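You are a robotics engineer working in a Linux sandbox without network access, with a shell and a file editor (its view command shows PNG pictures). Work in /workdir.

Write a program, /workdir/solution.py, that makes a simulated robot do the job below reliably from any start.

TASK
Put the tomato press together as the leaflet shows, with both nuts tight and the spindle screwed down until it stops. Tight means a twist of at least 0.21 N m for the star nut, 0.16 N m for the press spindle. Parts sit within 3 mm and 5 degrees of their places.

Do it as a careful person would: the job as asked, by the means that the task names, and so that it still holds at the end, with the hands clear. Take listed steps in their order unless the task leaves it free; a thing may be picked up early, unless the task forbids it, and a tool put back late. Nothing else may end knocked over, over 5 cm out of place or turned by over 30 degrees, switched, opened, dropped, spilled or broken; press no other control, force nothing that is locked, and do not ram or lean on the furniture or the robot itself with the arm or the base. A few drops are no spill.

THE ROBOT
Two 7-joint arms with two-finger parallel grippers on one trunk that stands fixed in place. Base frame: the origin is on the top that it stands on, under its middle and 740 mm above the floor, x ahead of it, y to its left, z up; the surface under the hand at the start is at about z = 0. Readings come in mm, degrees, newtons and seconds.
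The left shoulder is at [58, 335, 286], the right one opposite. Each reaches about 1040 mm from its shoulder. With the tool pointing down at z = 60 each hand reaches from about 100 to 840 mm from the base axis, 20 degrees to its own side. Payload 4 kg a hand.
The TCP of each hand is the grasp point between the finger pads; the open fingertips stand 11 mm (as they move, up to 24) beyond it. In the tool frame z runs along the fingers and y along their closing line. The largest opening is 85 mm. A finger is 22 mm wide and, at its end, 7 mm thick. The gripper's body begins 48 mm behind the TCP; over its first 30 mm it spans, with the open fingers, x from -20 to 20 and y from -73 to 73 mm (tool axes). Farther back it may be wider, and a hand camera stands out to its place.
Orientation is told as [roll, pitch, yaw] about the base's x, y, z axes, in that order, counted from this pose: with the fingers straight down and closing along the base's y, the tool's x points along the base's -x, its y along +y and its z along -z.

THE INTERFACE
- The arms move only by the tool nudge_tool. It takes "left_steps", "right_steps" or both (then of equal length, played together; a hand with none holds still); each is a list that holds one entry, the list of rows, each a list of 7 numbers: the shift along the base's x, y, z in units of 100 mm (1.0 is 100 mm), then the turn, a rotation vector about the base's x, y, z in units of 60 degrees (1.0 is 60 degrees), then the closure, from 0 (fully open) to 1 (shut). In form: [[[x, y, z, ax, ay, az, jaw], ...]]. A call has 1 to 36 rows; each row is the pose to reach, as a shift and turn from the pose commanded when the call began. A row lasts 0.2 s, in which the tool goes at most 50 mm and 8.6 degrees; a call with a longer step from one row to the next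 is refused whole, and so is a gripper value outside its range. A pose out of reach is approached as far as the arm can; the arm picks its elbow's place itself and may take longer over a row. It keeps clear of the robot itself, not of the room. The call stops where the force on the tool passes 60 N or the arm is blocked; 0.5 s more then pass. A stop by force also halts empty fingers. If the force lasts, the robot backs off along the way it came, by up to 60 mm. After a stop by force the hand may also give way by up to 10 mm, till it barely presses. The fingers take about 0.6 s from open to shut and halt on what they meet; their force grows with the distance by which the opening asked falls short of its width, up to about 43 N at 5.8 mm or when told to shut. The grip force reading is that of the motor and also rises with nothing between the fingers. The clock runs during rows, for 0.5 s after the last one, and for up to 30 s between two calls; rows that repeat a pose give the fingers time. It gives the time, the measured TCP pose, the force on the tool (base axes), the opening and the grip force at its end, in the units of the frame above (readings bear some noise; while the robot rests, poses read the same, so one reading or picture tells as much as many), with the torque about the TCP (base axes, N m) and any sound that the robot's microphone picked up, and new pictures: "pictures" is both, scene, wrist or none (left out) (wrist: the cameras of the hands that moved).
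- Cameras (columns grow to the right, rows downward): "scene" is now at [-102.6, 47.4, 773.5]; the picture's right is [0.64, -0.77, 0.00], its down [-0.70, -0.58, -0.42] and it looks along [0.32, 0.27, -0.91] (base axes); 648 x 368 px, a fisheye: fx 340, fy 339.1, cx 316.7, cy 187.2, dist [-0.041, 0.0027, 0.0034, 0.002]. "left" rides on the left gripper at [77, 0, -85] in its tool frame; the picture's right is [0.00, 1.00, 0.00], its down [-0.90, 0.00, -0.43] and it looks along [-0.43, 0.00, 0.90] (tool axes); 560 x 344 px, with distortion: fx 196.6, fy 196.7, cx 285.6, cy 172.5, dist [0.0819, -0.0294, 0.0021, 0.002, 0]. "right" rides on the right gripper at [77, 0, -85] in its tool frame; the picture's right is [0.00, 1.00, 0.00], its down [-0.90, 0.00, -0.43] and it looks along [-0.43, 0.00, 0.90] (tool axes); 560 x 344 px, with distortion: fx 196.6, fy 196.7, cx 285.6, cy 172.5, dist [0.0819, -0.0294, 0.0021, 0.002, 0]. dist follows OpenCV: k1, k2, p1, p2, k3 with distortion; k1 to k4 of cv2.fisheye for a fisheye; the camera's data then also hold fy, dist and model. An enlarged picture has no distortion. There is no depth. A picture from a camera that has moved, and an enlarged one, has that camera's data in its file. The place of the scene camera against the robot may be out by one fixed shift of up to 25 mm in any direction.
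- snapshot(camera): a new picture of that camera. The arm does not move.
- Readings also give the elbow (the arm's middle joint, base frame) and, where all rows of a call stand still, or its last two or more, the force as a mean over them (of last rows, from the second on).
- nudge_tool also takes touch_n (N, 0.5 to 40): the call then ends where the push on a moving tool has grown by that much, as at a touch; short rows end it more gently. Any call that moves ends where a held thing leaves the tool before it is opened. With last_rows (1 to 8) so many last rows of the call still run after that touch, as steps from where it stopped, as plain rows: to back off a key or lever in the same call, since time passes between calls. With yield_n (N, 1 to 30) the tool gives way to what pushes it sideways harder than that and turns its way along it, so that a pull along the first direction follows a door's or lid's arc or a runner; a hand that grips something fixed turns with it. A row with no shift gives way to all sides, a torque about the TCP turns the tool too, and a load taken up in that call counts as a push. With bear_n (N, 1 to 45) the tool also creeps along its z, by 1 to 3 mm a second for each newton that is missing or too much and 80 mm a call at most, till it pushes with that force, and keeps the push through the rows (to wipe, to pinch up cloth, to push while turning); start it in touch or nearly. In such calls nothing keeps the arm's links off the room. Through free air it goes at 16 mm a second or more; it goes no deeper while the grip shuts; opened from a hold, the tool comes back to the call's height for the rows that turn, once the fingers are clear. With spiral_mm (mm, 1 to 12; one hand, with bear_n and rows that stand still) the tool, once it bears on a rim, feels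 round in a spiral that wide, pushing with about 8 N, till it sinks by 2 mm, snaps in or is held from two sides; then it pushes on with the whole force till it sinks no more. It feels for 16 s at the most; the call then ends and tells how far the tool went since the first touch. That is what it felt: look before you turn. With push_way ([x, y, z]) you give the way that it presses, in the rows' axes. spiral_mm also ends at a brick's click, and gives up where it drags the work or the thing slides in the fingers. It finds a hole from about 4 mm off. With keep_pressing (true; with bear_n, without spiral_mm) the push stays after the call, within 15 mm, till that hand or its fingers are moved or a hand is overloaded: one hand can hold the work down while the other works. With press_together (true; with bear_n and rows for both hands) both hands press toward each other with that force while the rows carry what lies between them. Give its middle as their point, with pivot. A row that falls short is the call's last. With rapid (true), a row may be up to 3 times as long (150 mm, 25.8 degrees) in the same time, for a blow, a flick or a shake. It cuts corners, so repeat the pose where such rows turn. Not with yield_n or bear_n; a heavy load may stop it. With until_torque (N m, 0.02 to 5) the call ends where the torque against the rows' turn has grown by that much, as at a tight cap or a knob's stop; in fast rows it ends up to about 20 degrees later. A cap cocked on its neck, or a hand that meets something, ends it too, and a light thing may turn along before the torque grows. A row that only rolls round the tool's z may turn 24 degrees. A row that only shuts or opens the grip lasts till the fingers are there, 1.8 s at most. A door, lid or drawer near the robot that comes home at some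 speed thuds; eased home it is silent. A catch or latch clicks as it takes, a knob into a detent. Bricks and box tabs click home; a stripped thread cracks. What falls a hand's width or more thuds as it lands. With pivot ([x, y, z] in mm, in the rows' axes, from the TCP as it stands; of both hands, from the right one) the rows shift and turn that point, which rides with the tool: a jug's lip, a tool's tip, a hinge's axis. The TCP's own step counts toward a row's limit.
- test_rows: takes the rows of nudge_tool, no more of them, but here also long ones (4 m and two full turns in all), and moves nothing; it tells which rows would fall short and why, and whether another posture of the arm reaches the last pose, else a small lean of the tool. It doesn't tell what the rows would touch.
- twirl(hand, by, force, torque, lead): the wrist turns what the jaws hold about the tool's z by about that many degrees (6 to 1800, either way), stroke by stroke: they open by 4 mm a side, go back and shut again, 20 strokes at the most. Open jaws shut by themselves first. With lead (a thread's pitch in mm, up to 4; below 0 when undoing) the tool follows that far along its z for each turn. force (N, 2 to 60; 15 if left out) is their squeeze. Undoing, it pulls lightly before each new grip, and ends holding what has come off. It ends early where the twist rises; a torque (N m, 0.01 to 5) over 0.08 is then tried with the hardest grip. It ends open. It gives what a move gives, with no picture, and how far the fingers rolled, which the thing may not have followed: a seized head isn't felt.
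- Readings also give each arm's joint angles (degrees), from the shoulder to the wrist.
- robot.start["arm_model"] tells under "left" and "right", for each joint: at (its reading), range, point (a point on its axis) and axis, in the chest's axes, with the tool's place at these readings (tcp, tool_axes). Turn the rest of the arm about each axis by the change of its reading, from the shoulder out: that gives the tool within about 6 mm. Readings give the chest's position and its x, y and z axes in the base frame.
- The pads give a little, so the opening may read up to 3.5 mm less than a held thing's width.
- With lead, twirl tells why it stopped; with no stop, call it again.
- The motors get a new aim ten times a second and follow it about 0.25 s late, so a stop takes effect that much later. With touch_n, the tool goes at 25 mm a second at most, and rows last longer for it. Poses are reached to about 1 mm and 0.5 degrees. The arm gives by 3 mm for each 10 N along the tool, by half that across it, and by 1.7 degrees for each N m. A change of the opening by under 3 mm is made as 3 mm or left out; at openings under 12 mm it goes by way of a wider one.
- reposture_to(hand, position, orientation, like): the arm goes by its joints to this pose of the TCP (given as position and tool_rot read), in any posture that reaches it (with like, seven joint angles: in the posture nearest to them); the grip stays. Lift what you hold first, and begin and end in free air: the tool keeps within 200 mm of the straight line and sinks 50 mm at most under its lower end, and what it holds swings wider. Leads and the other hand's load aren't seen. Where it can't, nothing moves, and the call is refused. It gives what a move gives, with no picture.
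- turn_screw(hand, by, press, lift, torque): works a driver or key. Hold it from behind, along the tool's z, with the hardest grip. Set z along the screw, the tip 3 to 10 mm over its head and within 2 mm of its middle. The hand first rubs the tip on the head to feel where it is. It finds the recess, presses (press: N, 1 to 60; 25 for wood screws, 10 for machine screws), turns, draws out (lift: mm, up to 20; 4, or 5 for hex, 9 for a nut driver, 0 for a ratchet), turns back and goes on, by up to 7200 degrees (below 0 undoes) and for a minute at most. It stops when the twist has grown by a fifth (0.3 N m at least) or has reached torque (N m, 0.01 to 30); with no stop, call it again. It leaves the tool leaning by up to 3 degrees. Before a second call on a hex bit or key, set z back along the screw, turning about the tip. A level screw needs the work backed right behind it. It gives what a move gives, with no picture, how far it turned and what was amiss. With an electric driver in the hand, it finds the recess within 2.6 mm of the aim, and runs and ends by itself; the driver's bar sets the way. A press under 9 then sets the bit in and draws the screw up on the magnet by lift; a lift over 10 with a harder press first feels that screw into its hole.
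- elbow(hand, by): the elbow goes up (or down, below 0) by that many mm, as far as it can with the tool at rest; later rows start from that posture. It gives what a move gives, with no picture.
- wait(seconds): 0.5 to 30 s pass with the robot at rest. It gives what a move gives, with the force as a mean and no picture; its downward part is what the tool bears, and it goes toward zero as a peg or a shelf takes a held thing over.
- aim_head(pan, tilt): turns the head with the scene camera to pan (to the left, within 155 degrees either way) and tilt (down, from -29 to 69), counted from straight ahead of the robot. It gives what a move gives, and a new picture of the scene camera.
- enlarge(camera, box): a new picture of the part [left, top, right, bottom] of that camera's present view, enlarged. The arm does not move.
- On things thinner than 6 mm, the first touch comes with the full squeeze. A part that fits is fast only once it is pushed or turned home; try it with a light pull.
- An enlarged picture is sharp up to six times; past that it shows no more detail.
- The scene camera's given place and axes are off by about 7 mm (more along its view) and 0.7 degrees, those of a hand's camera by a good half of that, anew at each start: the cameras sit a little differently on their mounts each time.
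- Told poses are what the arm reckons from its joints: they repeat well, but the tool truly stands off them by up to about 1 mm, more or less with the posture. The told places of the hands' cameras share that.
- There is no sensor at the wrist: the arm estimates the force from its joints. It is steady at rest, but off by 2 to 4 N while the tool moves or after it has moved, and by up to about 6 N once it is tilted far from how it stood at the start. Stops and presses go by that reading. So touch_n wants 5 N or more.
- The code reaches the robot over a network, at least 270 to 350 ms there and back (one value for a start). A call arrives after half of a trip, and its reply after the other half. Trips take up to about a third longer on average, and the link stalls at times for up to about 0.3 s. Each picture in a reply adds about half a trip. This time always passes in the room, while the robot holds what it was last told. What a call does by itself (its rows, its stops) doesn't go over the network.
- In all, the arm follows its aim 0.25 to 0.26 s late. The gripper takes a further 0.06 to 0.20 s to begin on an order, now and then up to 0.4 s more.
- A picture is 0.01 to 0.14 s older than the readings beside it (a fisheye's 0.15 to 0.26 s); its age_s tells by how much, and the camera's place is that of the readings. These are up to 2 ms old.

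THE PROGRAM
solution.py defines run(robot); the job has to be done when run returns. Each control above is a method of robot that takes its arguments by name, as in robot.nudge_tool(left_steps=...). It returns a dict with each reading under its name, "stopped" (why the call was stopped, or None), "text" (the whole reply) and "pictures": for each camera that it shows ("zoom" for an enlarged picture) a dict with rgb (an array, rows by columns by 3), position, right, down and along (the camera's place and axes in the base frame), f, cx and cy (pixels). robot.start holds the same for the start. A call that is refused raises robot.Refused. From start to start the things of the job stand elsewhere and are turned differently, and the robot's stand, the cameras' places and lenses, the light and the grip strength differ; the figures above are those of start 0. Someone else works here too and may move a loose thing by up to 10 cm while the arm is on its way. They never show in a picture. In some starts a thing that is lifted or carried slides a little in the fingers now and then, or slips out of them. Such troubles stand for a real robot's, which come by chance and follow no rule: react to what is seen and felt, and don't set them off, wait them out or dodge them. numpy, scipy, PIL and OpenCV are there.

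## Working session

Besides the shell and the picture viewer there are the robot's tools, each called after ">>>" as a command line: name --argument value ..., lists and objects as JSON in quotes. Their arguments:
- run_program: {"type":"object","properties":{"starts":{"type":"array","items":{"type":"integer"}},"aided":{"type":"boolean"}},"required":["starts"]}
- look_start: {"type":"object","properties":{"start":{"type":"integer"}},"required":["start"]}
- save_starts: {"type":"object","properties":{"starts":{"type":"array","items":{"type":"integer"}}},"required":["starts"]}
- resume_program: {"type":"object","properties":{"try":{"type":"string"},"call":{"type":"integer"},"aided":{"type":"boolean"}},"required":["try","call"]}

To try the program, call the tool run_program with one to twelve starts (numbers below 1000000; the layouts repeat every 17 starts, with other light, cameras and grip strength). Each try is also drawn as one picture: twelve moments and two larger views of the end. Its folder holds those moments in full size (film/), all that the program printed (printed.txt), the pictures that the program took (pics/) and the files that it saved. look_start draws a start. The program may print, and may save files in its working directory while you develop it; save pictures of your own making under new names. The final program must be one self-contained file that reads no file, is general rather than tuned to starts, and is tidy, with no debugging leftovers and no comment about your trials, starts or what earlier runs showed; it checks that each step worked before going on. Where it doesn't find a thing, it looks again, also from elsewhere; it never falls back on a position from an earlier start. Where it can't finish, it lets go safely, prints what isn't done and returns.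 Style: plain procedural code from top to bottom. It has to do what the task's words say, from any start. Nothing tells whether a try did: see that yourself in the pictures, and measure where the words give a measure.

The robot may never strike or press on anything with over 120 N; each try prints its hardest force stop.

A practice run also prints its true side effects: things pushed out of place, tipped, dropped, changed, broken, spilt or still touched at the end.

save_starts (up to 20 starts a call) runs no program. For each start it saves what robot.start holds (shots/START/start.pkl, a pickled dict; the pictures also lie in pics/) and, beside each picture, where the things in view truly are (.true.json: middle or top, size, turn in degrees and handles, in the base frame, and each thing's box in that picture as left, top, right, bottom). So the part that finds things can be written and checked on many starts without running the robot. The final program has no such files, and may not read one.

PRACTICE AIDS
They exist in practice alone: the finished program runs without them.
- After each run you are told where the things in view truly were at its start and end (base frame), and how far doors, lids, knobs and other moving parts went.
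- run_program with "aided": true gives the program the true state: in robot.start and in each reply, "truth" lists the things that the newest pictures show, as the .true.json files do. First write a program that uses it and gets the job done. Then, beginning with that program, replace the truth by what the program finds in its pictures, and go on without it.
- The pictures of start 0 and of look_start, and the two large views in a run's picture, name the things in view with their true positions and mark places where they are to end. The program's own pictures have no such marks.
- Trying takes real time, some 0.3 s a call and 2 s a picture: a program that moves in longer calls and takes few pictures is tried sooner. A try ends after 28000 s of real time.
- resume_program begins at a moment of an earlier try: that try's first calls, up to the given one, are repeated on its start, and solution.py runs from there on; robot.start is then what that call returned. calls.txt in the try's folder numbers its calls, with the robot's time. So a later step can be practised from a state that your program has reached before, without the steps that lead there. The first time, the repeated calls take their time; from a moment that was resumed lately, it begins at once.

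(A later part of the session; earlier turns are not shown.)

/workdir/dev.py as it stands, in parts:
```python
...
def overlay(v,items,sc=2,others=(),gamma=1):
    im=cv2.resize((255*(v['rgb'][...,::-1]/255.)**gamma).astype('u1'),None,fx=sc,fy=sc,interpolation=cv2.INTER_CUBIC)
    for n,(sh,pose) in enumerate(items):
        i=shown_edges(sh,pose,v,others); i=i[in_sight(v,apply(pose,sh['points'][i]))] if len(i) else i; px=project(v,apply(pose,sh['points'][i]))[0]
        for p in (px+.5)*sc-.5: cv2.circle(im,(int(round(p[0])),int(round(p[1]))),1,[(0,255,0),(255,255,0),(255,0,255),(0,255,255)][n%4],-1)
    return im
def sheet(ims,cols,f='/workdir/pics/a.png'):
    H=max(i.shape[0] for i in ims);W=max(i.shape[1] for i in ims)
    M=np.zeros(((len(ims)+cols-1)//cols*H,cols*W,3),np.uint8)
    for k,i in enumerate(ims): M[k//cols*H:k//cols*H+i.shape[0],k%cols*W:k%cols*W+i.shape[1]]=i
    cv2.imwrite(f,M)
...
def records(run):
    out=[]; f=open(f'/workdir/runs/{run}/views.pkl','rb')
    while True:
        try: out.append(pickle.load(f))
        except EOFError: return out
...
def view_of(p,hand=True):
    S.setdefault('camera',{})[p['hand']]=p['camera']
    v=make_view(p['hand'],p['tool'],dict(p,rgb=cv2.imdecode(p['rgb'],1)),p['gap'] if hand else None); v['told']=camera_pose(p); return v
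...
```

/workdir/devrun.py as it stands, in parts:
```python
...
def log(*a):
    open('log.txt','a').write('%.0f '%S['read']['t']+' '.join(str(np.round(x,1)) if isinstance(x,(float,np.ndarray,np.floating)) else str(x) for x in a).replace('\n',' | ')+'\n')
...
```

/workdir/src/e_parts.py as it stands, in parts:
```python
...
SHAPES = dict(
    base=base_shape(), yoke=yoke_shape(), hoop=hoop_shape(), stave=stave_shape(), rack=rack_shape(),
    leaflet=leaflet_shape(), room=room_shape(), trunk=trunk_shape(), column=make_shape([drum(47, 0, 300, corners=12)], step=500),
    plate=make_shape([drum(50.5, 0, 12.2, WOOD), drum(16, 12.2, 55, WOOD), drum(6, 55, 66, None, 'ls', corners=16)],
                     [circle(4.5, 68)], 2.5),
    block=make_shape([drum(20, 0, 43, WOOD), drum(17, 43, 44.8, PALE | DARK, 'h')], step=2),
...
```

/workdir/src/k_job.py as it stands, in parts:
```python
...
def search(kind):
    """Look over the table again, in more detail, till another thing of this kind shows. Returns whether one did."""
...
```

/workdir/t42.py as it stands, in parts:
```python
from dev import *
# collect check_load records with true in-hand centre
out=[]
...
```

```bash
cd /workdir; grep -h -B3 "shut on nothing" runs/013_start{18,20,29}/log.txt | grep "twirl" | sed 's/^\([0-9]*\).*fingers rolled/\1 rolled/' | cut -c1-230 | head -24; for s in 18 20 29 23; do echo == $s; sed -n '/STEP spindle/,$p' runs/013_start$s/log.txt | grep -v " fit \| pic \| new \|feel\|base\|lifted\|STOPPED twirl" | sed 's/^\([0-9]*\).*fingers rolled/\1 rolled/; s/chest position.*\] | stopped//' | cut -c1-190; done; ls runs/013_start32 runs/013_start32/film; grep -i twirl runs/013_start32/calls.txt | head -3
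```

```text
1200 rolled: 950.0 | strokes: 6 [305.8 195.7 144.6] [-22.   58.1 -96.8 123.9  55.4  81.7 175. ] [0.23, -0.05, 0.21]
1242   STOPPED twirl the grip shut on nothing
1242 rolled: 321.0 | strokes: 3 | stopped: the grip shut on nothing [305.1 193.8 150. ] [-21.6  39.9 -80.7 123.1  44.4  65.2 125. ] [0.4, 0.22, 0.04]
1397 rolled: 950.0 | strokes: 6 [305.6 124.9 143.6] [ -9.4  52.8 -86.8 117.   52.6  75.4 175.2] [-0.03, 0.21, -0.36]
1466   STOPPED twirl the grip shut on nothing
1466 rolled: 578.0 | strokes: 5 | stopped: the grip shut on nothing [306.1 124.9 148.9] [ 12.   23.4 -37.7 116.9  18.7  51.7  34.4] [-0.31, -0.02, -0.16]
1597 rolled: 930.0 | strokes: 6 [277.7 726.2 143.4] [-94.2  47.9 -59.8  92.   41.4  71.6 175.4] [0.43, 0.06, 0.07]
1658 rolled: 720.0 | strokes: 5 [277.7 725.1 142.2] [-93.4  47.1 -58.   92.2  40.3  70.8 175.6] [-0.03, -0.23, -0.22]
1715   STOPPED twirl the grip shut on nothing
1715 rolled: 501.0 | strokes: 4 | stopped: the grip shut on nothing [280.1 726.7 146.4] [-77.4  36.1 -27.   92.2  18.3  61.9 100.2] [0.17, -0.18, -0.22]
== 18
1465 STEP spindle 0 cpu 55
1474  pick spindle left [ 305.8 -100.8   17.9] aim 1 lean 0.0 open 64 
1480   gap 54.8 [-1.6 -0.6  0.2] [ 0.3 -0.   0.5]
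1483   load spindle [-3.4  0.2  4.6] [-0. -0.  0.] support 0.43 
1486   load spindle [-1.  -0.1  0.8] [ 0.   0.7 -0. ] support 0.42 
1492   by joints None [ 72.  48. -11.  77.   9.  56. -74.] [ 135.   63.   37.   86.   42.   63. -129.]
1492   by joints None [ 72.  48. -11.  77.   9.  56. -74.] [ 135.   63.   37.   86.   42.   63. -129.]
1492   by joints None [ 72.  48. -11.  77.   9.  56. -74.] [ 135.   63.   37.   86.   42.   63. -114.]
1492   by joints 2 [ 72.  48. -11.  77.   9.  56. -74.] [ 79.  43.   0.  74.  -0.  63. 112.]
1509   by joints 2 [ 77.  43.  -3.  74.   2.  63. 110.] [ 78.  47.   0.  78.  -0.  55. -68.]
1526    gone spindle [ 200.1 -229.2   17.9] shown 1.00 own 0.75 bare 0.25
1526   by joints 2 [ 79.  48.   1.  78.  -1.  55. -67.] [ 78.  43.   0.  73.  -0.  64. 116.]
1546  pick spindle left [ 203.2 -235.7   17.9] aim 1 lean 0.0 open 64 
1552   gap 53.6 [-1.  -0.3  1.7] [-0.5 -0.3  0.4]
1553   by joints 1 [ 76.  48.  -3.  76.   3.  56. 114.] [  68.   32.    0.   89.   -0.   59. -118.]
1569   load spindle [-0.9  0.   1.6] [-0.  -0.1  0. ] support 0.58 
1572   load spindle [ 1.1  0.1 -1. ] [-0.   0.1 -0. ] support 0.58 
1588   by joints 1 [ -9.  73. -60. 104. -20.  42. 118.] [  0.  77. -39. 100. -40.  45. 146.]
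1594  pick spindle left [ 229.2 -147.8   17.9] aim None lean 71.6 open 64 
1600   gap 53.6 [ 0.2 -1.8  0.5] [0.5 0.8 0.9]
1606   load spindle [0.6 0.1 0. ] [-0.1 -0.3  0. ] support 0.49 
1610   load spindle [ 0.5  0.1 -0.3] [-0.1 -0.4 -0. ] support 0.52 
1614   seat height -1.3
1678 rolled: 880.0 | strokes: 6 [400.7 294.  213.1] [-49.5  47.5 -95.3 111.3  47.7  78.6 175.4] [0.3, 0.08, 0.04]
1740 rolled: 553.0 | strokes: 6 | stopped: the twist at the wrist rose to the torque asked for [400.4 293.7 204.2] [-33.7  17.4 -47.4 113.2  13.6  54.7  50.9] [0.28, -0.09, 0.13]
1742   sits [0.  0.4 5. ] [ 0.1 -0.1  0. ] support 0.63 
== 20
1682 STEP spindle 0 cpu 60
1694  pick spindle left [313.9  -6.9  17.9] aim 1 lean 0.0 open 64 
1699   gap 53.1 [0.6 0.4 1.2] [ 0.2  0.2 -0.2]
1703   load spindle [-1.2  0.   1.1] [-0.   3.1  0. ] support 0.59 
1706   load spindle [-0.  -0.1  0.8] [-0.  -0.5  0. ] support 0.57 
1713   by joints None [ 77.  42. -11.  92.   6.  48. -79.] [ 143.   61.   32.   90.   40.   70. -135.]
1713   by joints None [ 77.  42. -11.  92.   6.  48. -79.] [ 143.   61.   32.   90.   40.   70. -135.]
1713   by joints None [ 77.  42. -11.  92.   6.  48. -79.] [ 143.   61.   32.   90.   41.   70. -150.]
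1713   by joints 1 [ 77.  42. -11.  92.   6.  48. -79.] [ 85.  35.   0.  89.  -0.  56. 105.]
1730  pick spindle left [ 132.1 -168.    17.9] aim 1 lean 0.0 open 64 
1735   gap 53.1 [-0.6 -1.4  0.9] [-0.9 -0.2  0.2]
1736   by joints 4 [ 84.  40.  -1.  95.   2.  45. 110.] [-44.  22.  -0. 107.   0.  51. -87.]
1756   load spindle [-0.9  0.1 -2.4] [-0.  0. -0.] support 0.63 
1760   load spindle [0.6 0.1 0.2] [-0.  -2.9 -0.1] support 0.59 
1779  pick spindle left [371.6 584.7  17.9] aim None lean 71.6 open 64 
1784   gap 53.6 [-0.9 -2.3 -2.2] [-0.8 -0.2  0.1]
1786   by joints 4 [-97.  74. -34.  85. -21.  76. 138.] [ 17.  11.  -1. 108.   0.  62. 104.]
1799   load spindle [ 2.3  0.  -1.8] [-0.   0.9  0. ] support 0.48 
1803   load spindle [-0.4  0.   0.2] [ 0.   0.2 -0. ] support 0.50 
1807   seat height -0.6
1870 rolled: 780.0 | strokes: 5 [398.3 224.5 215.4] [ -8.6  15.2 -33.  110.   11.2  57.5 152.2] [0.02, 0.08, -0.12]
1939 rolled: 700.0 | strokes: 6 | stopped: the twist at the wrist rose to the torque asked for [399.3 223.6 205.5] [-26.   23.5 -59.  110.5  24.8  59.3  72.2] [-0.23, 0.06, -0.28]
1942   sits [0.  0.4 5.4] [ 0.1  0.1 -0.1] support 0.63 
== 29
1718 STEP spindle 0 cpu 55
1726  pick spindle left [ 87.2 190.2  17.9] aim 1 lean 46.4 open 64 
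1731   gap 53.8 [-0.1 -2.3  1.8] [ 0.8 -0.6  0.2]
1739   load spindle [-6.   0.1  2.8] [ 0.1 10.8  0.2] support 0.57 
1742   load spindle [ 0.   0.1 -3.5] [-0.   0.5 -0. ] support 0.59 
1756  pick spindle left [ -6.4 585.9  17.9] aim None lean 71.6 open 64 
1761   gap 54.1 [ 0.3 -2.8  3.1] [ 0.  -0.4  0.2]
1762   by joints 3 [-162.   65.  -14.  104.  -26.   76.  147.] [-51.   8.  -1. 110.   0.  61.  96.]
1764   REFUSED reposture_to it found no way there; nothing moved
1766   load spindle [ 0.6 -0.1  1.5] [ 0.1  0.6 -0. ] support 0.42 
1770   load spindle [-0.1 -0.   0.1] [ 0.1 -0.   0. ] support 0.45 
1776  pick spindle left [ 43.8 629.3  17.9] aim None lean 71.6 open 64 
1783   gap 53.8 [-1.4 -1.6  2.8] [-0.1 -0.3  0.2]
1790   load spindle [ 0.1  0.1 -1.5] [-0.1  0.1 -0. ] support 0.38 
1793   load spindle [ 0.1  0.1 -1.4] [-0.1  0.2 -0. ] support 0.40 
1797   seat height -1.4
1865 rolled: 930.0 | strokes: 6 [275.9 590.1 210.3] [-105.3   46.   -94.7  112.8   48.1   77.7  174.8] [0.3, -0.08, -0.21]
1920 rolled: 501.0 | strokes: 5 | stopped: the twist at the wrist rose to the torque asked for [276.2 590.3 203.4] [-97.2  22.  -61.7 113.5  23.9  57.8 111.3] [0.43, -0.04, -0.04]
1923   sits [-0.4 -0.1  5.5] [ 0.1 -0.  -0.1] support 0.69 
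1923   by joints 2 [-101.   18.  -65.  109.   19.   64.  116.] [-60.   2.  -0.  82.   0.  96.   0.]
== 23
1719 STEP spindle 0 cpu 53
1727   by joints None [   6.   42.  -10.  106.  -41.   39. -108.] [ 60.  43.  14.  97.  19.  45. -24.]
1737  pick spindle left [443.9  68.   17.9] aim 1 lean 30.9 open 23 
1743   gap 13.3 [-1.2  1.   2.1] [-0.2 -0.1  1.2]
1747   load spindle [-6.1 -0.  -5.7] [ 0.  -0.1  0. ] support 0.74 
1750   load spindle [-10.4  -0.1  -5.3] [ 0.  -0.1  0. ] support 0.64 
1759    gone spindle [443.9  68.   17.9] shown 0.79 own 0.60 bare 0.40
1764  pick spindle left [433.2  75.1  17.9] aim 1 lean 30.9 open 64 
1770   gap 54.0 [-1.1  1.1  3.3] [-0.4  0.3  0.7]
1774   load spindle [-0.6  0.1  0.8] [-0.   2.6  0. ] support 0.44 
1777   load spindle [-0.1  0.  -0. ] [ 0.  -0.1  0. ] support 0.42 
1783   by joints None [ -8.  47.  -6.  92. -16.  68. -74.] [  60.   61.   18.   80.   30.   97. -130.]
1783   by joints None [ -8.  47.  -6.  92. -16.  68. -74.] [  60.   61.   18.   80.   30.   97. -130.]
1798  pick spindle left [422.1 260.8  17.9] aim 1 lean 0.0 open 64 
1804   gap 53.3 [-2.3  1.1  1.2] [0.6 0.1 0.7]
1807   load spindle [ 0.5  0.2 -1.7] [-0.   0.8 -0.1] support 0.41 
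1810   load spindle [ 0.2  0.  -0.3] [0. 0. 0.] support 0.44 
1817   by joints None [ -4.  38. -26. 104.  24.  44.  56.] [  55.   66.   20.   67.   32.  100. -152.]
1817   by joints None [ -4.  38. -26. 104.  24.  44.  56.] [  55.   66.   20.   67.   32.  100. -122.]
1817   by joints None [ -4.  38. -26. 104.  24.  44.  56.] [  55.   66.   20.   67.   32.  100. -152.]
1823  pick spindle left [493.  263.3  17.9] aim 1 lean 20.0 open 64 
1827   gap 53.6 [-0.6  0.8  1.3] [ 0.1  0.6 -0.1]
1830   load spindle [ 3.3 -0.  -2.4] [ 0.  -0.4  0. ] support 0.57 
1834   load spindle [ 0.1  0.  -0.2] [-0.  -0.2  0. ] support 0.53 
1840   by joints None [-23.  43. -41. 110.  13.  32.  70.] [  58.   70.   18.   55.   30.  110. -121.]
1840   by joints None [-23.  43. -41. 110.  13.  32.  70.] [  58.   70.   18.   55.   30.  110. -151.]
1840  pick spindle left [477.2 194.4  17.9] aim 1 lean 20.0 open 64 
1846   gap 53.3 [-1.   2.2 -0.1] [-0.7 -0.4 -0.1]
1848   by joints 1 [-20.  43. -41. 109.  13.  33.  68.] [  8.  40.  -9.  78. -16.  64. 102.]
1854   load spindle [ 0.9  0.1 -1.6] [-0.   0.4 -0. ] support 0.49 
1857   load spindle [ 0.6 -0.2 -1. ] [ 0.  -0.5  0.1] support 0.50 
1863   by joints None [  5.  48. -11.  83. -15.  54. 106.] [  64.   73.   24.   51.   36.  100. -125.]
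1863   by joints None [  5.  48. -11.  83. -15.  54. 106.] [  64.   73.   24.   51.   36.  100. -110.]
1863 FAIL spindle 0
1863   by joints 3 [  5.  48. -11.  83. -15.  54. 106.] [-60.   2.  -0.  82.   0.  96.   0.]
runs/013_start32:
calls.txt
film
film.png
log.txt
pics
printed.txt
solution.py
views.pkl

runs/013_start32/film:
00_0s.png
01_44s.png
02_103s.png
03_163s.png
04_230s.png
05_321s.png
06_447s.png
07_615s.png
08_812s.png
09_1001s.png
10_1251s.png
11_1537s.png
571 1080.9 s twirl
572 1151.3 s twirl
595 1250.8 s twirl
```

```bash
cd /workdir; cat > t44.py <<'E'
from dev import *
ims=[]
for r in ('013_start32','013_start29'):
    R=records(r); p=[p for p in R if p['tag']=='sits'][-1]; v=view_of(p)
    ims.append(overlay(v,[(SHAPES[t['kind']],t['pose']) for t in p['things'] if t['kind'] in ('spindle','yoke')],1.6))
    ims.append(cv2.resize(cv2.imread(sorted(glob.glob(f'runs/{r}/film/*'))[-1]),None,fx=1,fy=1))
    print(ims[-1].shape)
sheet(ims,2)
E
python3 t44.py
```

```text
(400, 640, 3)
(400, 640, 3)
```

View /workdir/pics/a.png

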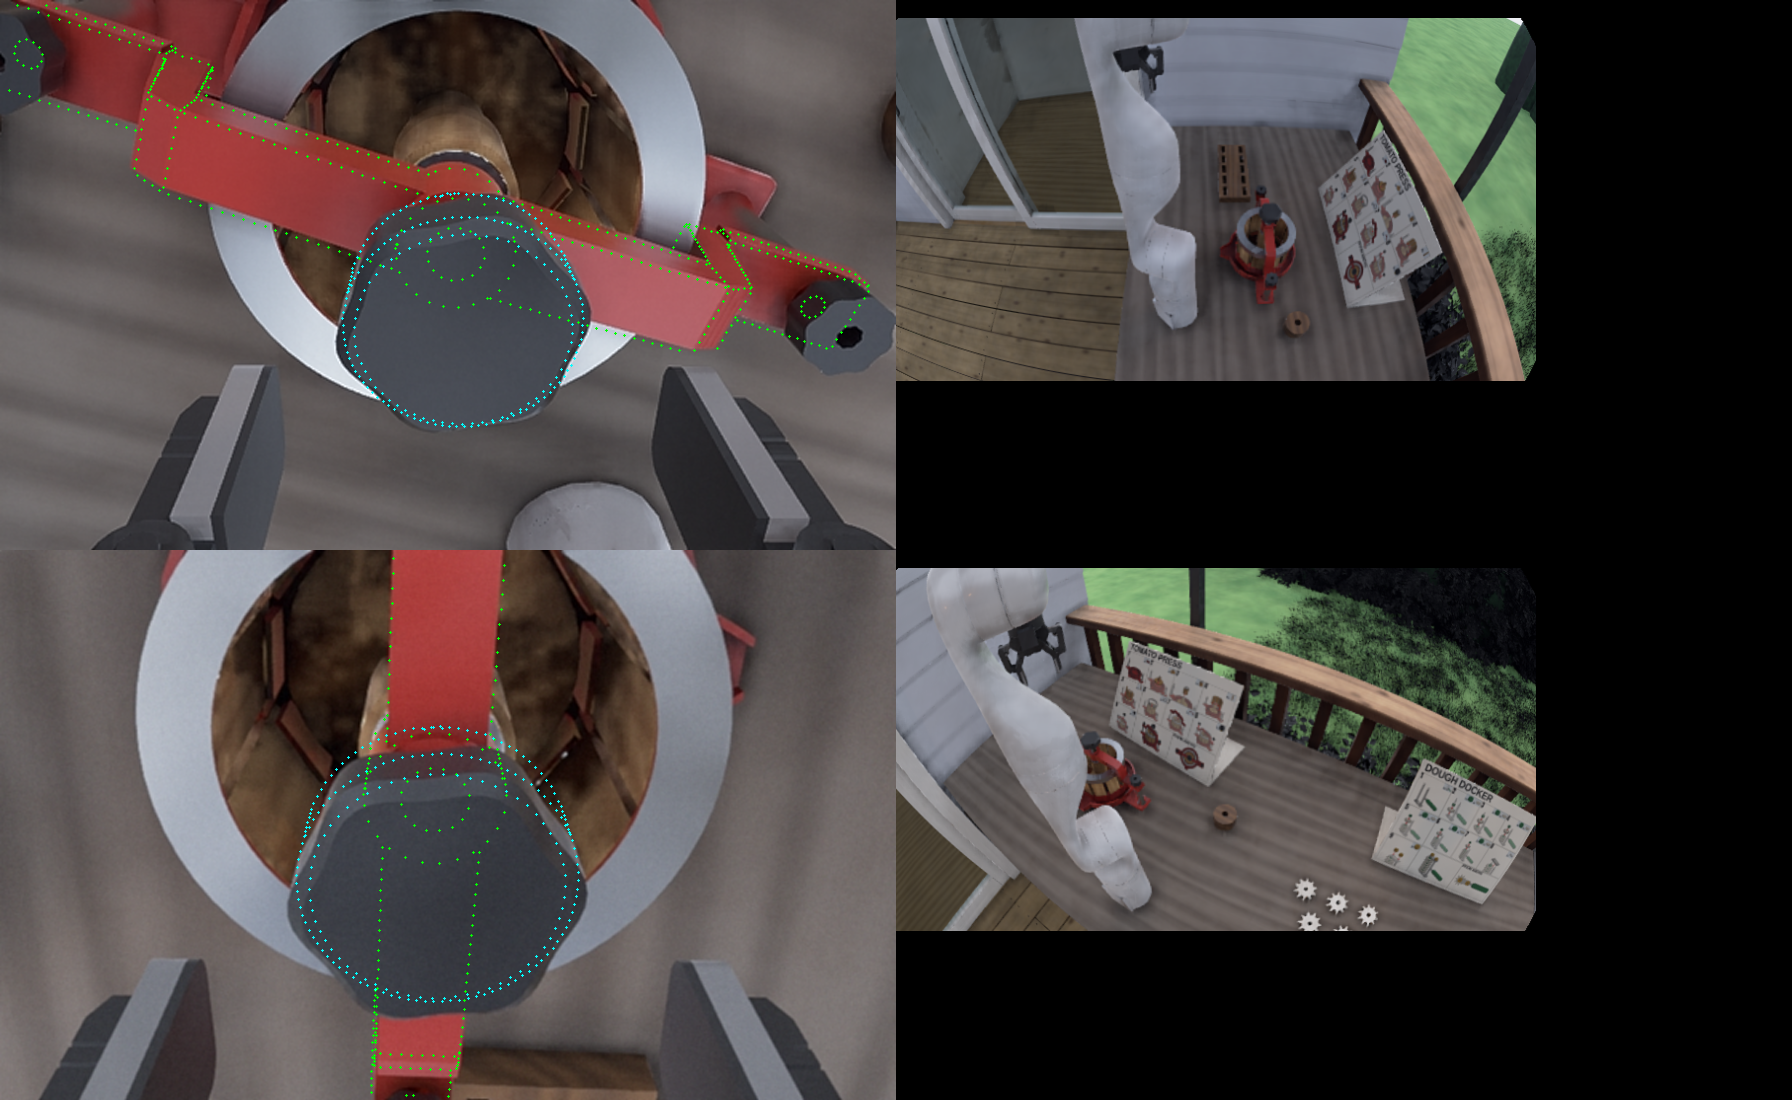

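View /workdir/runs/013_start32/film.png

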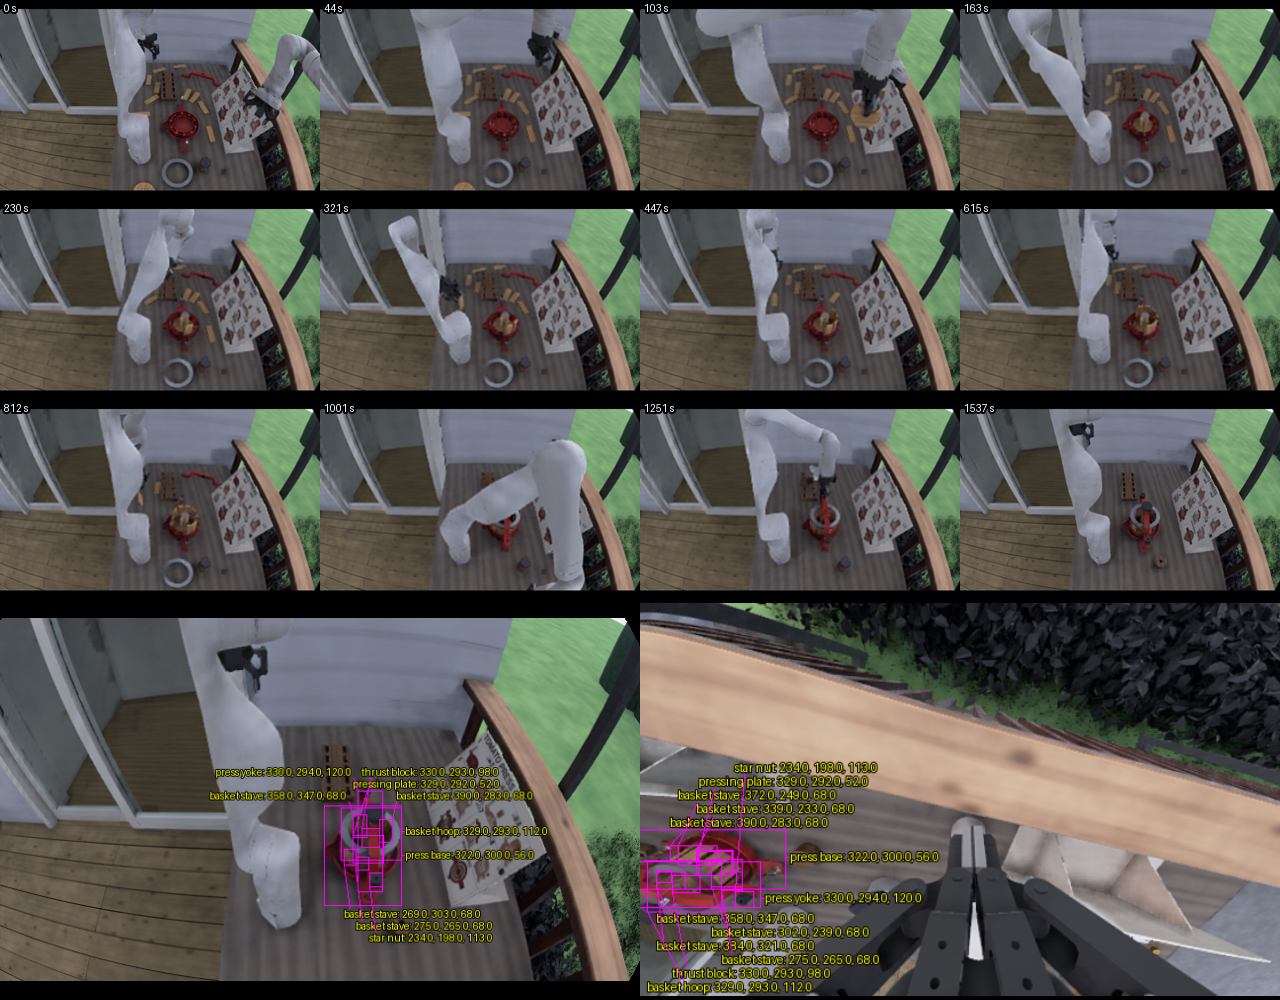

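```bash
cd /workdir; cat > t44.py <<'E'
from dev import *
ims=[]
for r,ts in (('013_start30',(1729,1751,1771,1774)),('013_start29',(1725,1755))):
    R=records(r)
    for t in ts:
        p=[p for p in R if p['t']<=t+1 and p['tag'] in('examine','check_load')][-1]; v=view_of(p)
        im=overlay(v,[(SHAPES[t['kind']],t['pose']) for t in p['things'] if t['kind'] in ('spindle',)],1.5)
        cv2.putText(im,'%s %.0f %s'%(r,p['t'],p['tag']),(5,15),0,.5,(255,255,255)); ims.append(im)
sheet(ims,2)
E
python3 t44.py
```

```text
(no output)
```

View /workdir/pics/a.png

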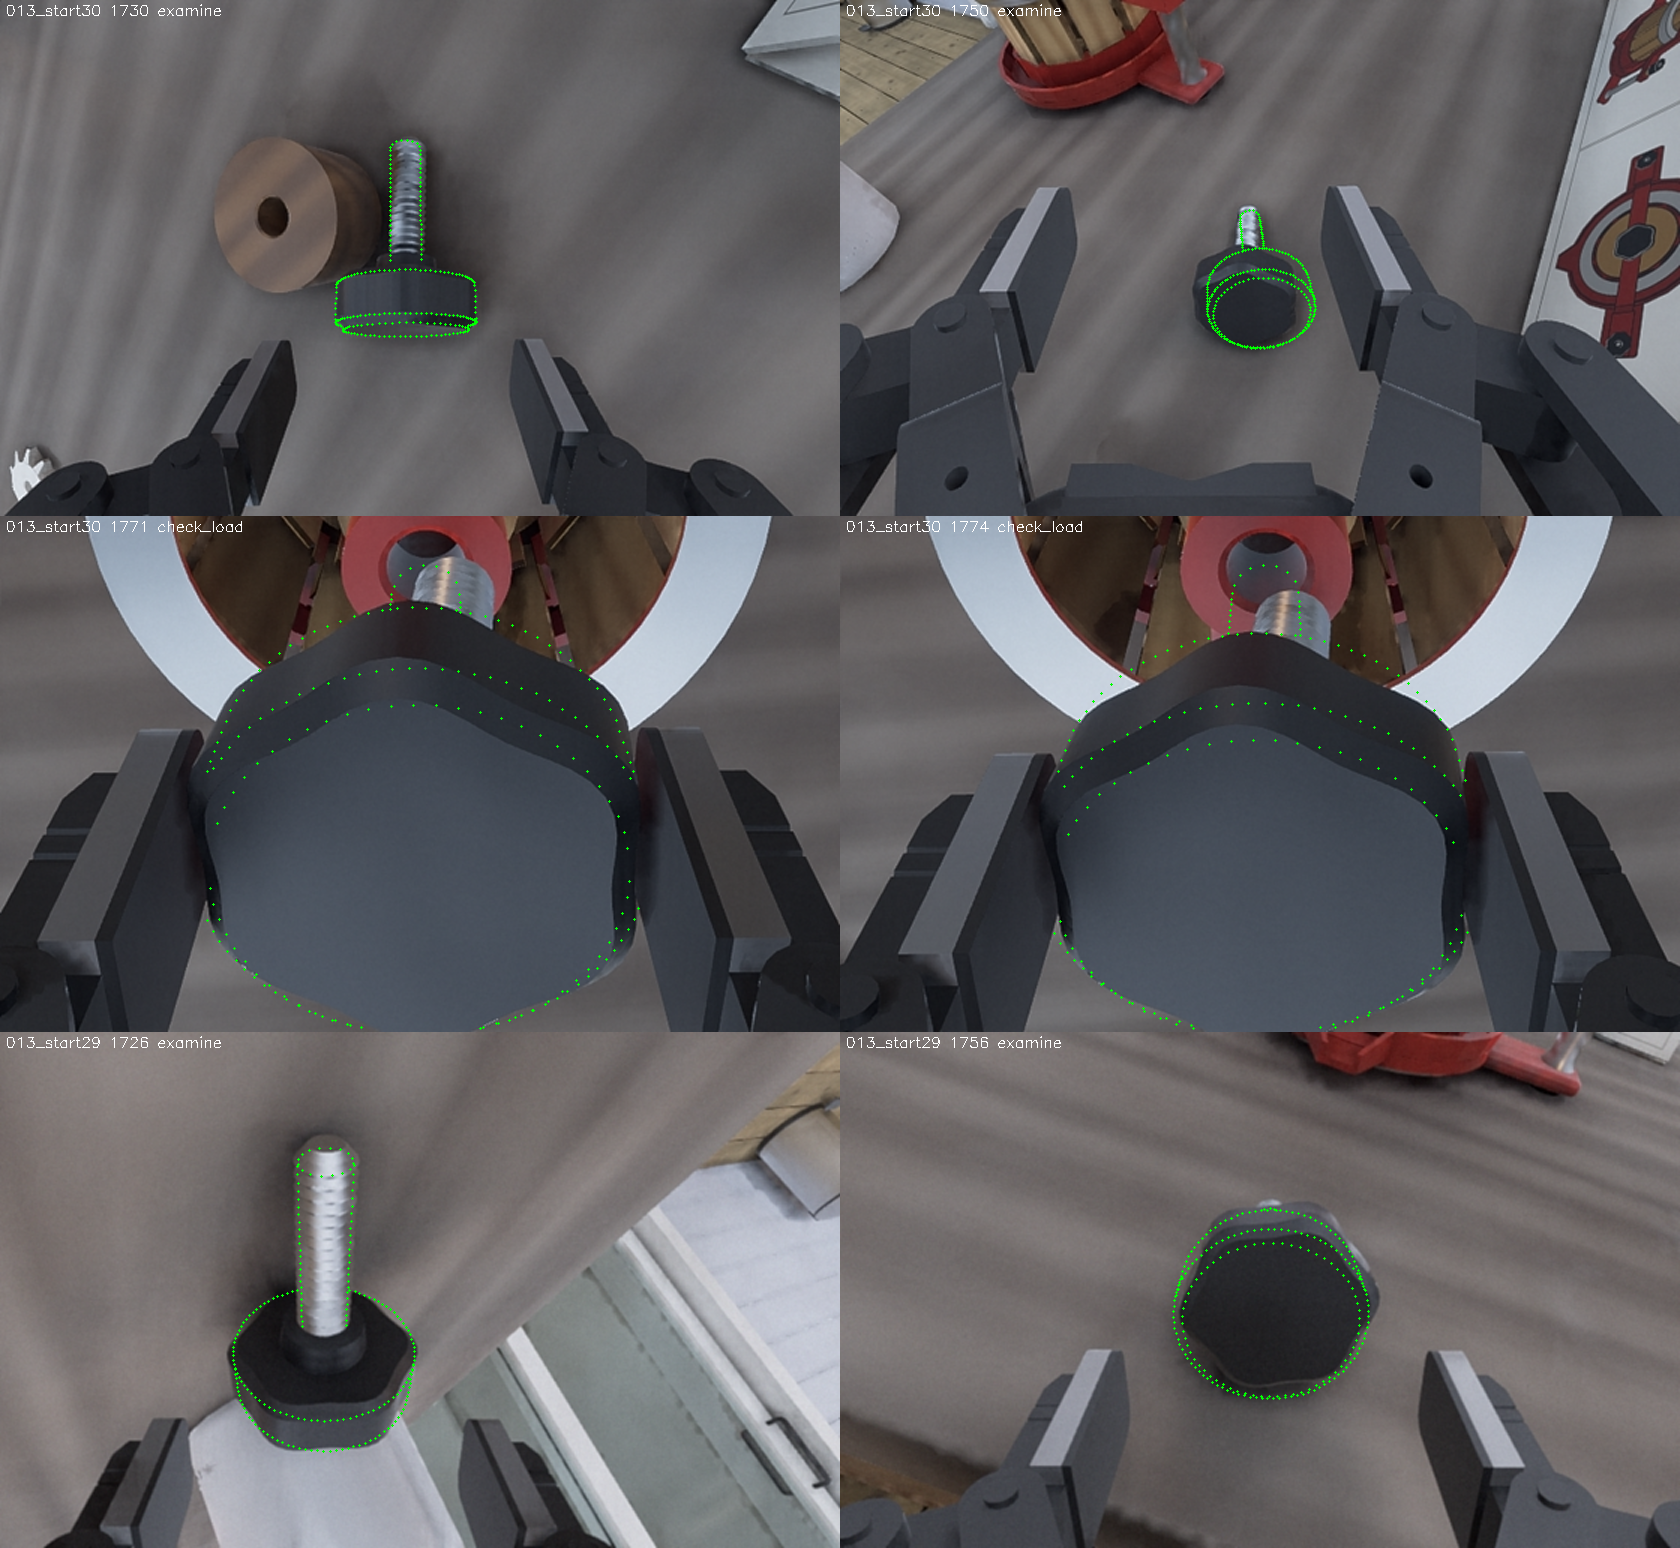

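```bash
cd /workdir; cat > t45.py <<'E'
import glob,re,collections
C=collections.Counter(); ex=collections.defaultdict(list)
for d in sorted(glob.glob('runs/013_start*')):
    L=open(d+'/log.txt').read().split('\n'); tag=''
    for i,l in enumerate(L):
        w=l.split()
        if len(w)<3: continue
        if w[1]=='pic': tag=w[3]; pic=w[2]
        if w[1]=='gone':
            sh,own,bare=map(float,re.search(r'shown (\S+) own (\S+) bare (\S+)',l).groups())
            fit=L[i-1].split()[1]=='fit' and L[i-1].split()[2]==w[2] and bare<=0.6
            j=i+1; new=False
            while j<len(L) and len(L[j].split())>1 and L[j].split()[1]!='pic':
                new|=L[j].split()[1:3]==['new',w[2]]; j+=1
            k=(w[2],tag,'bare' if bare>0.6 else 'fit', 'refound' if new else '-')
            C[k]+=1; ex[k].append('%s:%s'%(d[-2:],pic)+(' '+re.sub(r'.*blur','',L[i-1]).replace('support','s').replace('shown','sh').replace('own','o').replace('bare','b') if fit else ''))
for k,n in sorted(C.items()): print(k,n,'; '.join(ex[k][:40 if k[2]=='fit' else 6:4 if n>12 else 1][:7]))
E
python3 t45.py | cut -c1-420
```

```text
('holder', 'examine', 'bare', '-') 1 22:118
('holder', 'examine', 'fit', '-') 7 18:49  2.19 s 0.93 sh 1.00 o 0.48 b 0.00; 18:133  2.29 s 0.89 sh 1.00 o 0.43 b 0.14; 21:154  2.41 s 0.72 sh 1.00 o 0.05 b 0.29; 22:215  1.54 s 0.14 sh 0.79 o 0.87 b 0.07; 24:220  2.20 s 0.77 sh 1.00 o 0.62 b 0.05; 30:84  1.65 s 0.40 sh 0.91 o 0.52 b 0.33; 32:194  1.31 s 0.57 sh 0.85 o 0.09 b 0.09
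('holder', 'examine', 'fit', 'refound') 1 30:160  1.98 s 0.39 sh 0.90 o 0.58 b 0.26
('holder', 'lower', 'bare', '-') 2 22:78; 30:48
('nut', 'examine', 'bare', '-') 2 23:176; 32:95
('nut', 'examine', 'fit', '-') 29 18:37  1.60 s 0.96 sh 1.00 o 0.31 b 0.00; 20:62  2.24 s 0.78 sh 1.00 o 0.50 b 0.00; 23:26  1.50 s 0.89 sh 1.00 o 0.35 b 0.00; 26:134  0.84 s 0.98 sh 0.60 o 0.44 b 0.56; 28:201  2.32 s 0.31 sh 0.94 o 0.00 b 0.00; 28:266  2.08 s 0.33 sh 0.94 o 0.00 b 0.00; 29:49  1.49 s 0.95 sh 0.94 o 0.31 b 0.00
('nut', 'examine', 'fit', 'refound') 4 20:69  1.45 s 0.89 sh 1.00 o 0.56 b 0.00; 32:23  2.45 s 0.47 sh 0.94 o 0.67 b 0.20; 32:52  2.33 s 0.89 sh 1.00 o 0.25 b 0.06; 32:180  2.04 s 0.12 sh 0.62 o 0.60 b 0.40
('nut', 'lower', 'bare', '-') 2 29:183; 32:62
('nut', 'lower', 'fit', '-') 2 18:186  2.08 s 0.90 sh 1.00 o 0.31 b 0.00; 28:78  2.38 s 0.25 sh 0.94 o 0.50 b 0.38
('nut', 'search', 'fit', 'refound') 1 28:250  1.68 s 0.28 sh 0.94 o 1.00 b 0.00
('plate', 'examine', 'bare', 'refound') 1 29:10
('rack', 'examine', 'fit', '-') 4 20:62  2.17 s 0.97 sh 0.76 o 0.60 b 0.00; 20:98  1.91 s 0.97 sh 0.87 o 0.31 b 0.06; 21:183  2.33 s 0.92 sh 0.85 o 0.32 b 0.11; 22:177  1.68 s 0.92 sh 1.00 o 0.58 b 0.05
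('rack', 'examine', 'fit', 'refound') 1 23:94  2.15 s 0.85 sh 0.71 o 0.62 b 0.00
('spindle', 'examine', 'bare', '-') 1 32:95
('spindle', 'examine', 'bare', 'refound') 1 32:194
('spindle', 'examine', 'fit', '-') 4 18:70  2.46 s 0.31 sh 1.00 o 0.00 b 0.00; 28:242  2.48 s 0.52 sh 1.00 o 0.30 b 0.00; 28:310  2.31 s 0.56 sh 1.00 o 0.00 b 0.00; 32:9  1.55 s 0.60 sh 0.95 o 0.42 b 0.00
('spindle', 'examine', 'fit', 'refound') 4 18:213  0.60 s 0.42 sh 1.00 o 0.75 b 0.25; 23:220  1.45 s 0.23 sh 0.79 o 0.60 b 0.40; 32:180  2.12 s 0.29 sh 0.65 o 0.77 b 0.15; 32:195  1.08 s 0.32 sh 1.00 o 0.94 b 0.00
('stave', 'examine', 'bare', '-') 4 28:122; 28:244; 28:324; 29:154
('stave', 'examine', 'bare', 'refound') 15 17:83; 21:249
('stave', 'examine', 'fit', '-') 27 20:62  1.72 s 0.50 sh 1.00 o 0.28 b 0.00; 21:198  2.36 s 0.58 sh 0.75 o 0.33 b 0.06; 23:31  1.34 s 0.32 sh 1.00 o 0.83 b 0.00; 28:177  1.99 s 0.15 sh 0.67 o 0.67 b 0.33; 28:207  1.54 s 0.18 sh 1.00 o 1.00 b 0.00; 28:280  1.86 s 0.12 sh 0.50 o 0.50 b 0.50; 29:85  1.27 s 0.87 sh 1.00 o 0.33 b 0.00
('stave', 'examine', 'fit', 'refound') 38 18:55  0.55 s 0.97 sh 1.00 o 0.50 b 0.00; 21:78  1.40 s 0.87 sh 1.00 o 0.00 b 0.00; 21:266  1.58 s 0.39 sh 0.83 o 0.67 b 0.33; 24:90  1.16 s 0.26 sh 1.00 o 0.56 b 0.44; 24:174  1.82 s 0.34 sh 0.50 o 1.00 b 0.00; 26:243  1.26 s 0.79 sh 1.00 o 0.33 b 0.00; 28:186  1.23 s 0.38 sh 0.85 o 0.64 b 0.36
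('stave', 'lower', 'bare', '-') 1 28:131
('stave', 'lower', 'bare', 'refound') 1 28:192
('stave', 'lower', 'fit', 'refound') 2 24:139  1.92 s 0.06 sh 0.83 o 0.33 b 0.53; 28:78  1.59 s 0.25 sh 1.00 o 0.50 b 0.33
('yoke', 'examine', 'fit', '-') 3 17:218  2.08 s 0.20 sh 0.83 o 0.48 b 0.32; 17:240  1.65 s 0.18 sh 0.82 o 0.78 b 0.09; 17:261  1.78 s 0.37 sh 0.87 o 0.42 b 0.04
('yoke', 'examine', 'fit', 'refound') 2 17:239  1.78 s 0.37 sh 0.87 o 0.54 b 0.12; 30:218  1.40 s 0.20 sh 0.89 o 0.76 b 0.12
('yoke', 'lower', 'fit', '-') 2 23:125  2.46 s 0.42 sh 1.00 o 0.54 b 0.00; 23:154  2.43 s 0.43 sh 1.00 o 0.56 b 0.00
('yoke', 'search', 'bare', 'refound') 1 24:234
```

```bash
cd /workdir; awk '$1>=1120 && $1<=1425' runs/013_start21/log.txt | grep " pick \| gap \| feel \|FAIL" | cut -c1-150 | head -44; echo; awk '$1>=1300' runs/013_start17/log.txt | grep -v " fit \| pic " | cut -c1-170 | sed -n '/STEP yoke/,$p' | head -12
```

```text
1131  pick stave left [532.1 645.5   5. ] aim 2 lean 15.0 open 43 TRUE-est [-0.1 -0.5 -0. ] yaw 108.0 tilt 90 z [0.0, 10.0]
1134   feel  [0.4 0.3 0.6] [-0.9 -1.4  1.6]
1136   gap 32.0 [-0.8 -1.3  1.6] [0.3 0.5 0.4]
1146   feel  [0.7 0.7 2.2] [-0.9 -0.1  3.4]
1154  pick stave left [367.3 643.1   5. ] aim 1 lean 33.0 open 43 TRUE-est [-0.3 -0.1 -0. ] yaw 40.0 tilt 90 z [0.0, 10.0]
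1158   feel  [ 0.3 -0.1 -0.5] [ 2.1 -1.8  1.3]
1159   gap 32.0 [ 1.9 -1.9  1.6] [ 0.4 -0.1 -0.3]
1170   feel stopped in row 2  [ 0.3 -0.3  2.5] [-1.6  0.7  0. ]
1178  pick stave left [265.5 546.2  50. ] aim 1 lean 57.0 open 43 TRUE-est [0.5 0.8 0. ] yaw 20.0 tilt 0 z [0.0, 100.0]
1181   feel  [-0.7 -0.3 -0.5] [-1.2  3.2 -0.1]
1183   gap 32.0 [-1.3  2.   1.8] [-0.6  0.5  0.8]
1192   feel  [0.8 0.7 1.7] [ 0.6 -1.2  3.4]
1195  pick stave left [271.6 492.3  50. ] aim 1 lean 57.0 open 43 TRUE-est [-0.6 -0.3 -0. ] yaw 0.0 tilt 0 z [0.0, 100.0]
1199   feel  [ 0.3 -0.4 -0.1] [-0.9  2.  -0.5]
1201   gap 32.0 [-1.2  1.4 -0.6] [ 0.2 -0.1  0.1]
1211   feel stopped in row 2  [-0.2  0.4  1.8] [-1.1  1.5 -0.4]
1214  pick stave left [265.7 433.1  50. ] aim 1 lean 57.0 open 43 TRUE-est [ 0.3 -0.1 -0. ] yaw -21.0 tilt 0 z [0.0, 100.0]
1218   feel  [ 0.2 -0.7  0. ] [-1.   1.6  0. ]
1220   gap 32.0 [-1.   1.2 -0.8] [ 0.3 -0.4  0. ]
1229   feel stopped in row 2  [ 0.3 -0.2  1.5] [-3.   0.8  0.6]
1232  pick stave left [266.6 432.4  50. ] aim 1 lean 57.0 open 43 TRUE-est [ 0.4 -0.4 -0. ] yaw -20.0 tilt 0 z [0.0, 100.0]
1236   feel  [-0.2 -0.7 -0.7] [-0.7  1.4 -0.6]
1238   gap 32.0 [-0.7  1.5 -0.3] [-0.1 -0.4 -0.5]
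1247   feel  [ 0.6 -0.6  1.8] [-1.6 -0.1  2.8]
1250  pick stave left [266.4 431.7  50. ] aim 1 lean 57.0 open 43 TRUE-est [ 0.6  0.3 -0. ] yaw -20.0 tilt 0 z [0.0, 100.0]
1254   feel  [-0.1 -0.8  0.4] [-1.3  1.9 -0.9]
1255   gap 32.0 [-1.5  0.3 -1.6] [ 0.  -0.6  0.7]
1265   feel  [-0.1 -0.2  2. ] [-1.7 -0.5  3.7]
1273  pick stave left [284.9 482.3   5. ] aim 1 lean 33.0 open 43 TRUE-est [ 0.1  0.7 -0. ] yaw -20.0 tilt 90 z [0.0, 10.0]
1276   feel  [ 0.  -0.4 -0.9] [-0.3  0.8 -0.8]
1279   gap 32.0 [-0.3  0.8 -0.4] [ 0.1 -0.1 -0.4]
1291   feel stopped in row 3  [0.3 0.3 1.4] [ 0.  -1.5  1.7]
1303  pick stave left [300.4 608.6  50. ] aim 1 lean 57.0 open 43 TRUE-est [ 0.6 -0.6 -0. ] yaw 60.0 tilt 0 z [0.0, 100.0]
1307   feel  [0.1 1.  0.4] [ 1.6 -1.3 -0.7]
1308   gap 32.0 [ 1.1 -1.9 -1.6] [0.4 0.6 0.4]
1317   feel  [-0.3  0.   1.8] [-0.2  0.   4.1]
1320  pick stave left [264.6 547.6  50. ] aim 1 lean 57.0 open 43 TRUE-est [ 0.4  0.4 -0. ] yaw 80.0 tilt 0 z [0.0, 100.0]
1324   feel  [-0.6  0.3  0.1] [ 1.6 -2.1 -0.7]
1326   gap 32.0 [ 1.7 -2.  -0.7] [-0.1  0.2  0.3]
1335   feel  [-0.2  0.4  1.7] [-1.7 -1.4  3.1]
1338  pick stave left [264.8 547.8  50. ] aim 1 lean 57.0 open 43 TRUE-est [ 0.2 -0.8 -0. ] yaw 80.0 tilt 0 z [0.0, 100.0]
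1342   feel  [-0.5  0.3  0.4] [ 1.6  0.3 -1.1]
1343   gap 32.0 [ 1.6  0.3 -1. ] [-0.1  0.2  0.5]
1352   feel  [0.1 0.2 1.5] [-0.3 -0.6  4.9]

1356 STEP yoke 0 cpu 58
1369  pick yoke left [ 197.2 1167.5   32. ] aim 1 lean 28.7 open 37 TRUE-est [-0.2 -1.5  0. ] yaw 6.0 tilt 0 z [0.0, 64.0]
1372   feel  [0.2 0.3 0.3] [-0.4 -3.8  0.3]
1374   gap 27.2 [-0.4 -4.2  0.6] [0.1 0.1 0.4]
1376   lifted 22.0 [-0.5 -3.1 -3.9] [0.32, 0.12, 0.02]
1376   lost yoke 22.0
1381    new yoke score 0.23
1388   SOUND t joints allow a turn about the tool's z of: [350.0, -130.0] | chest position: [-0.1, 0.0, 285.8] | chest axes: [[1.0, 0.0, 0.0], [0.0, 1.0, 0.0], [0.0, 0.0,
1388    gone yoke [131.6 600.3  32. ] shown 0.80 own 0.50 bare 0.33
1410    new yoke score 0.28
1418    gone yoke [155.8 841.8  32. ] shown 0.87 own 0.54 bare 0.12
1418    new yoke score 0.26
```

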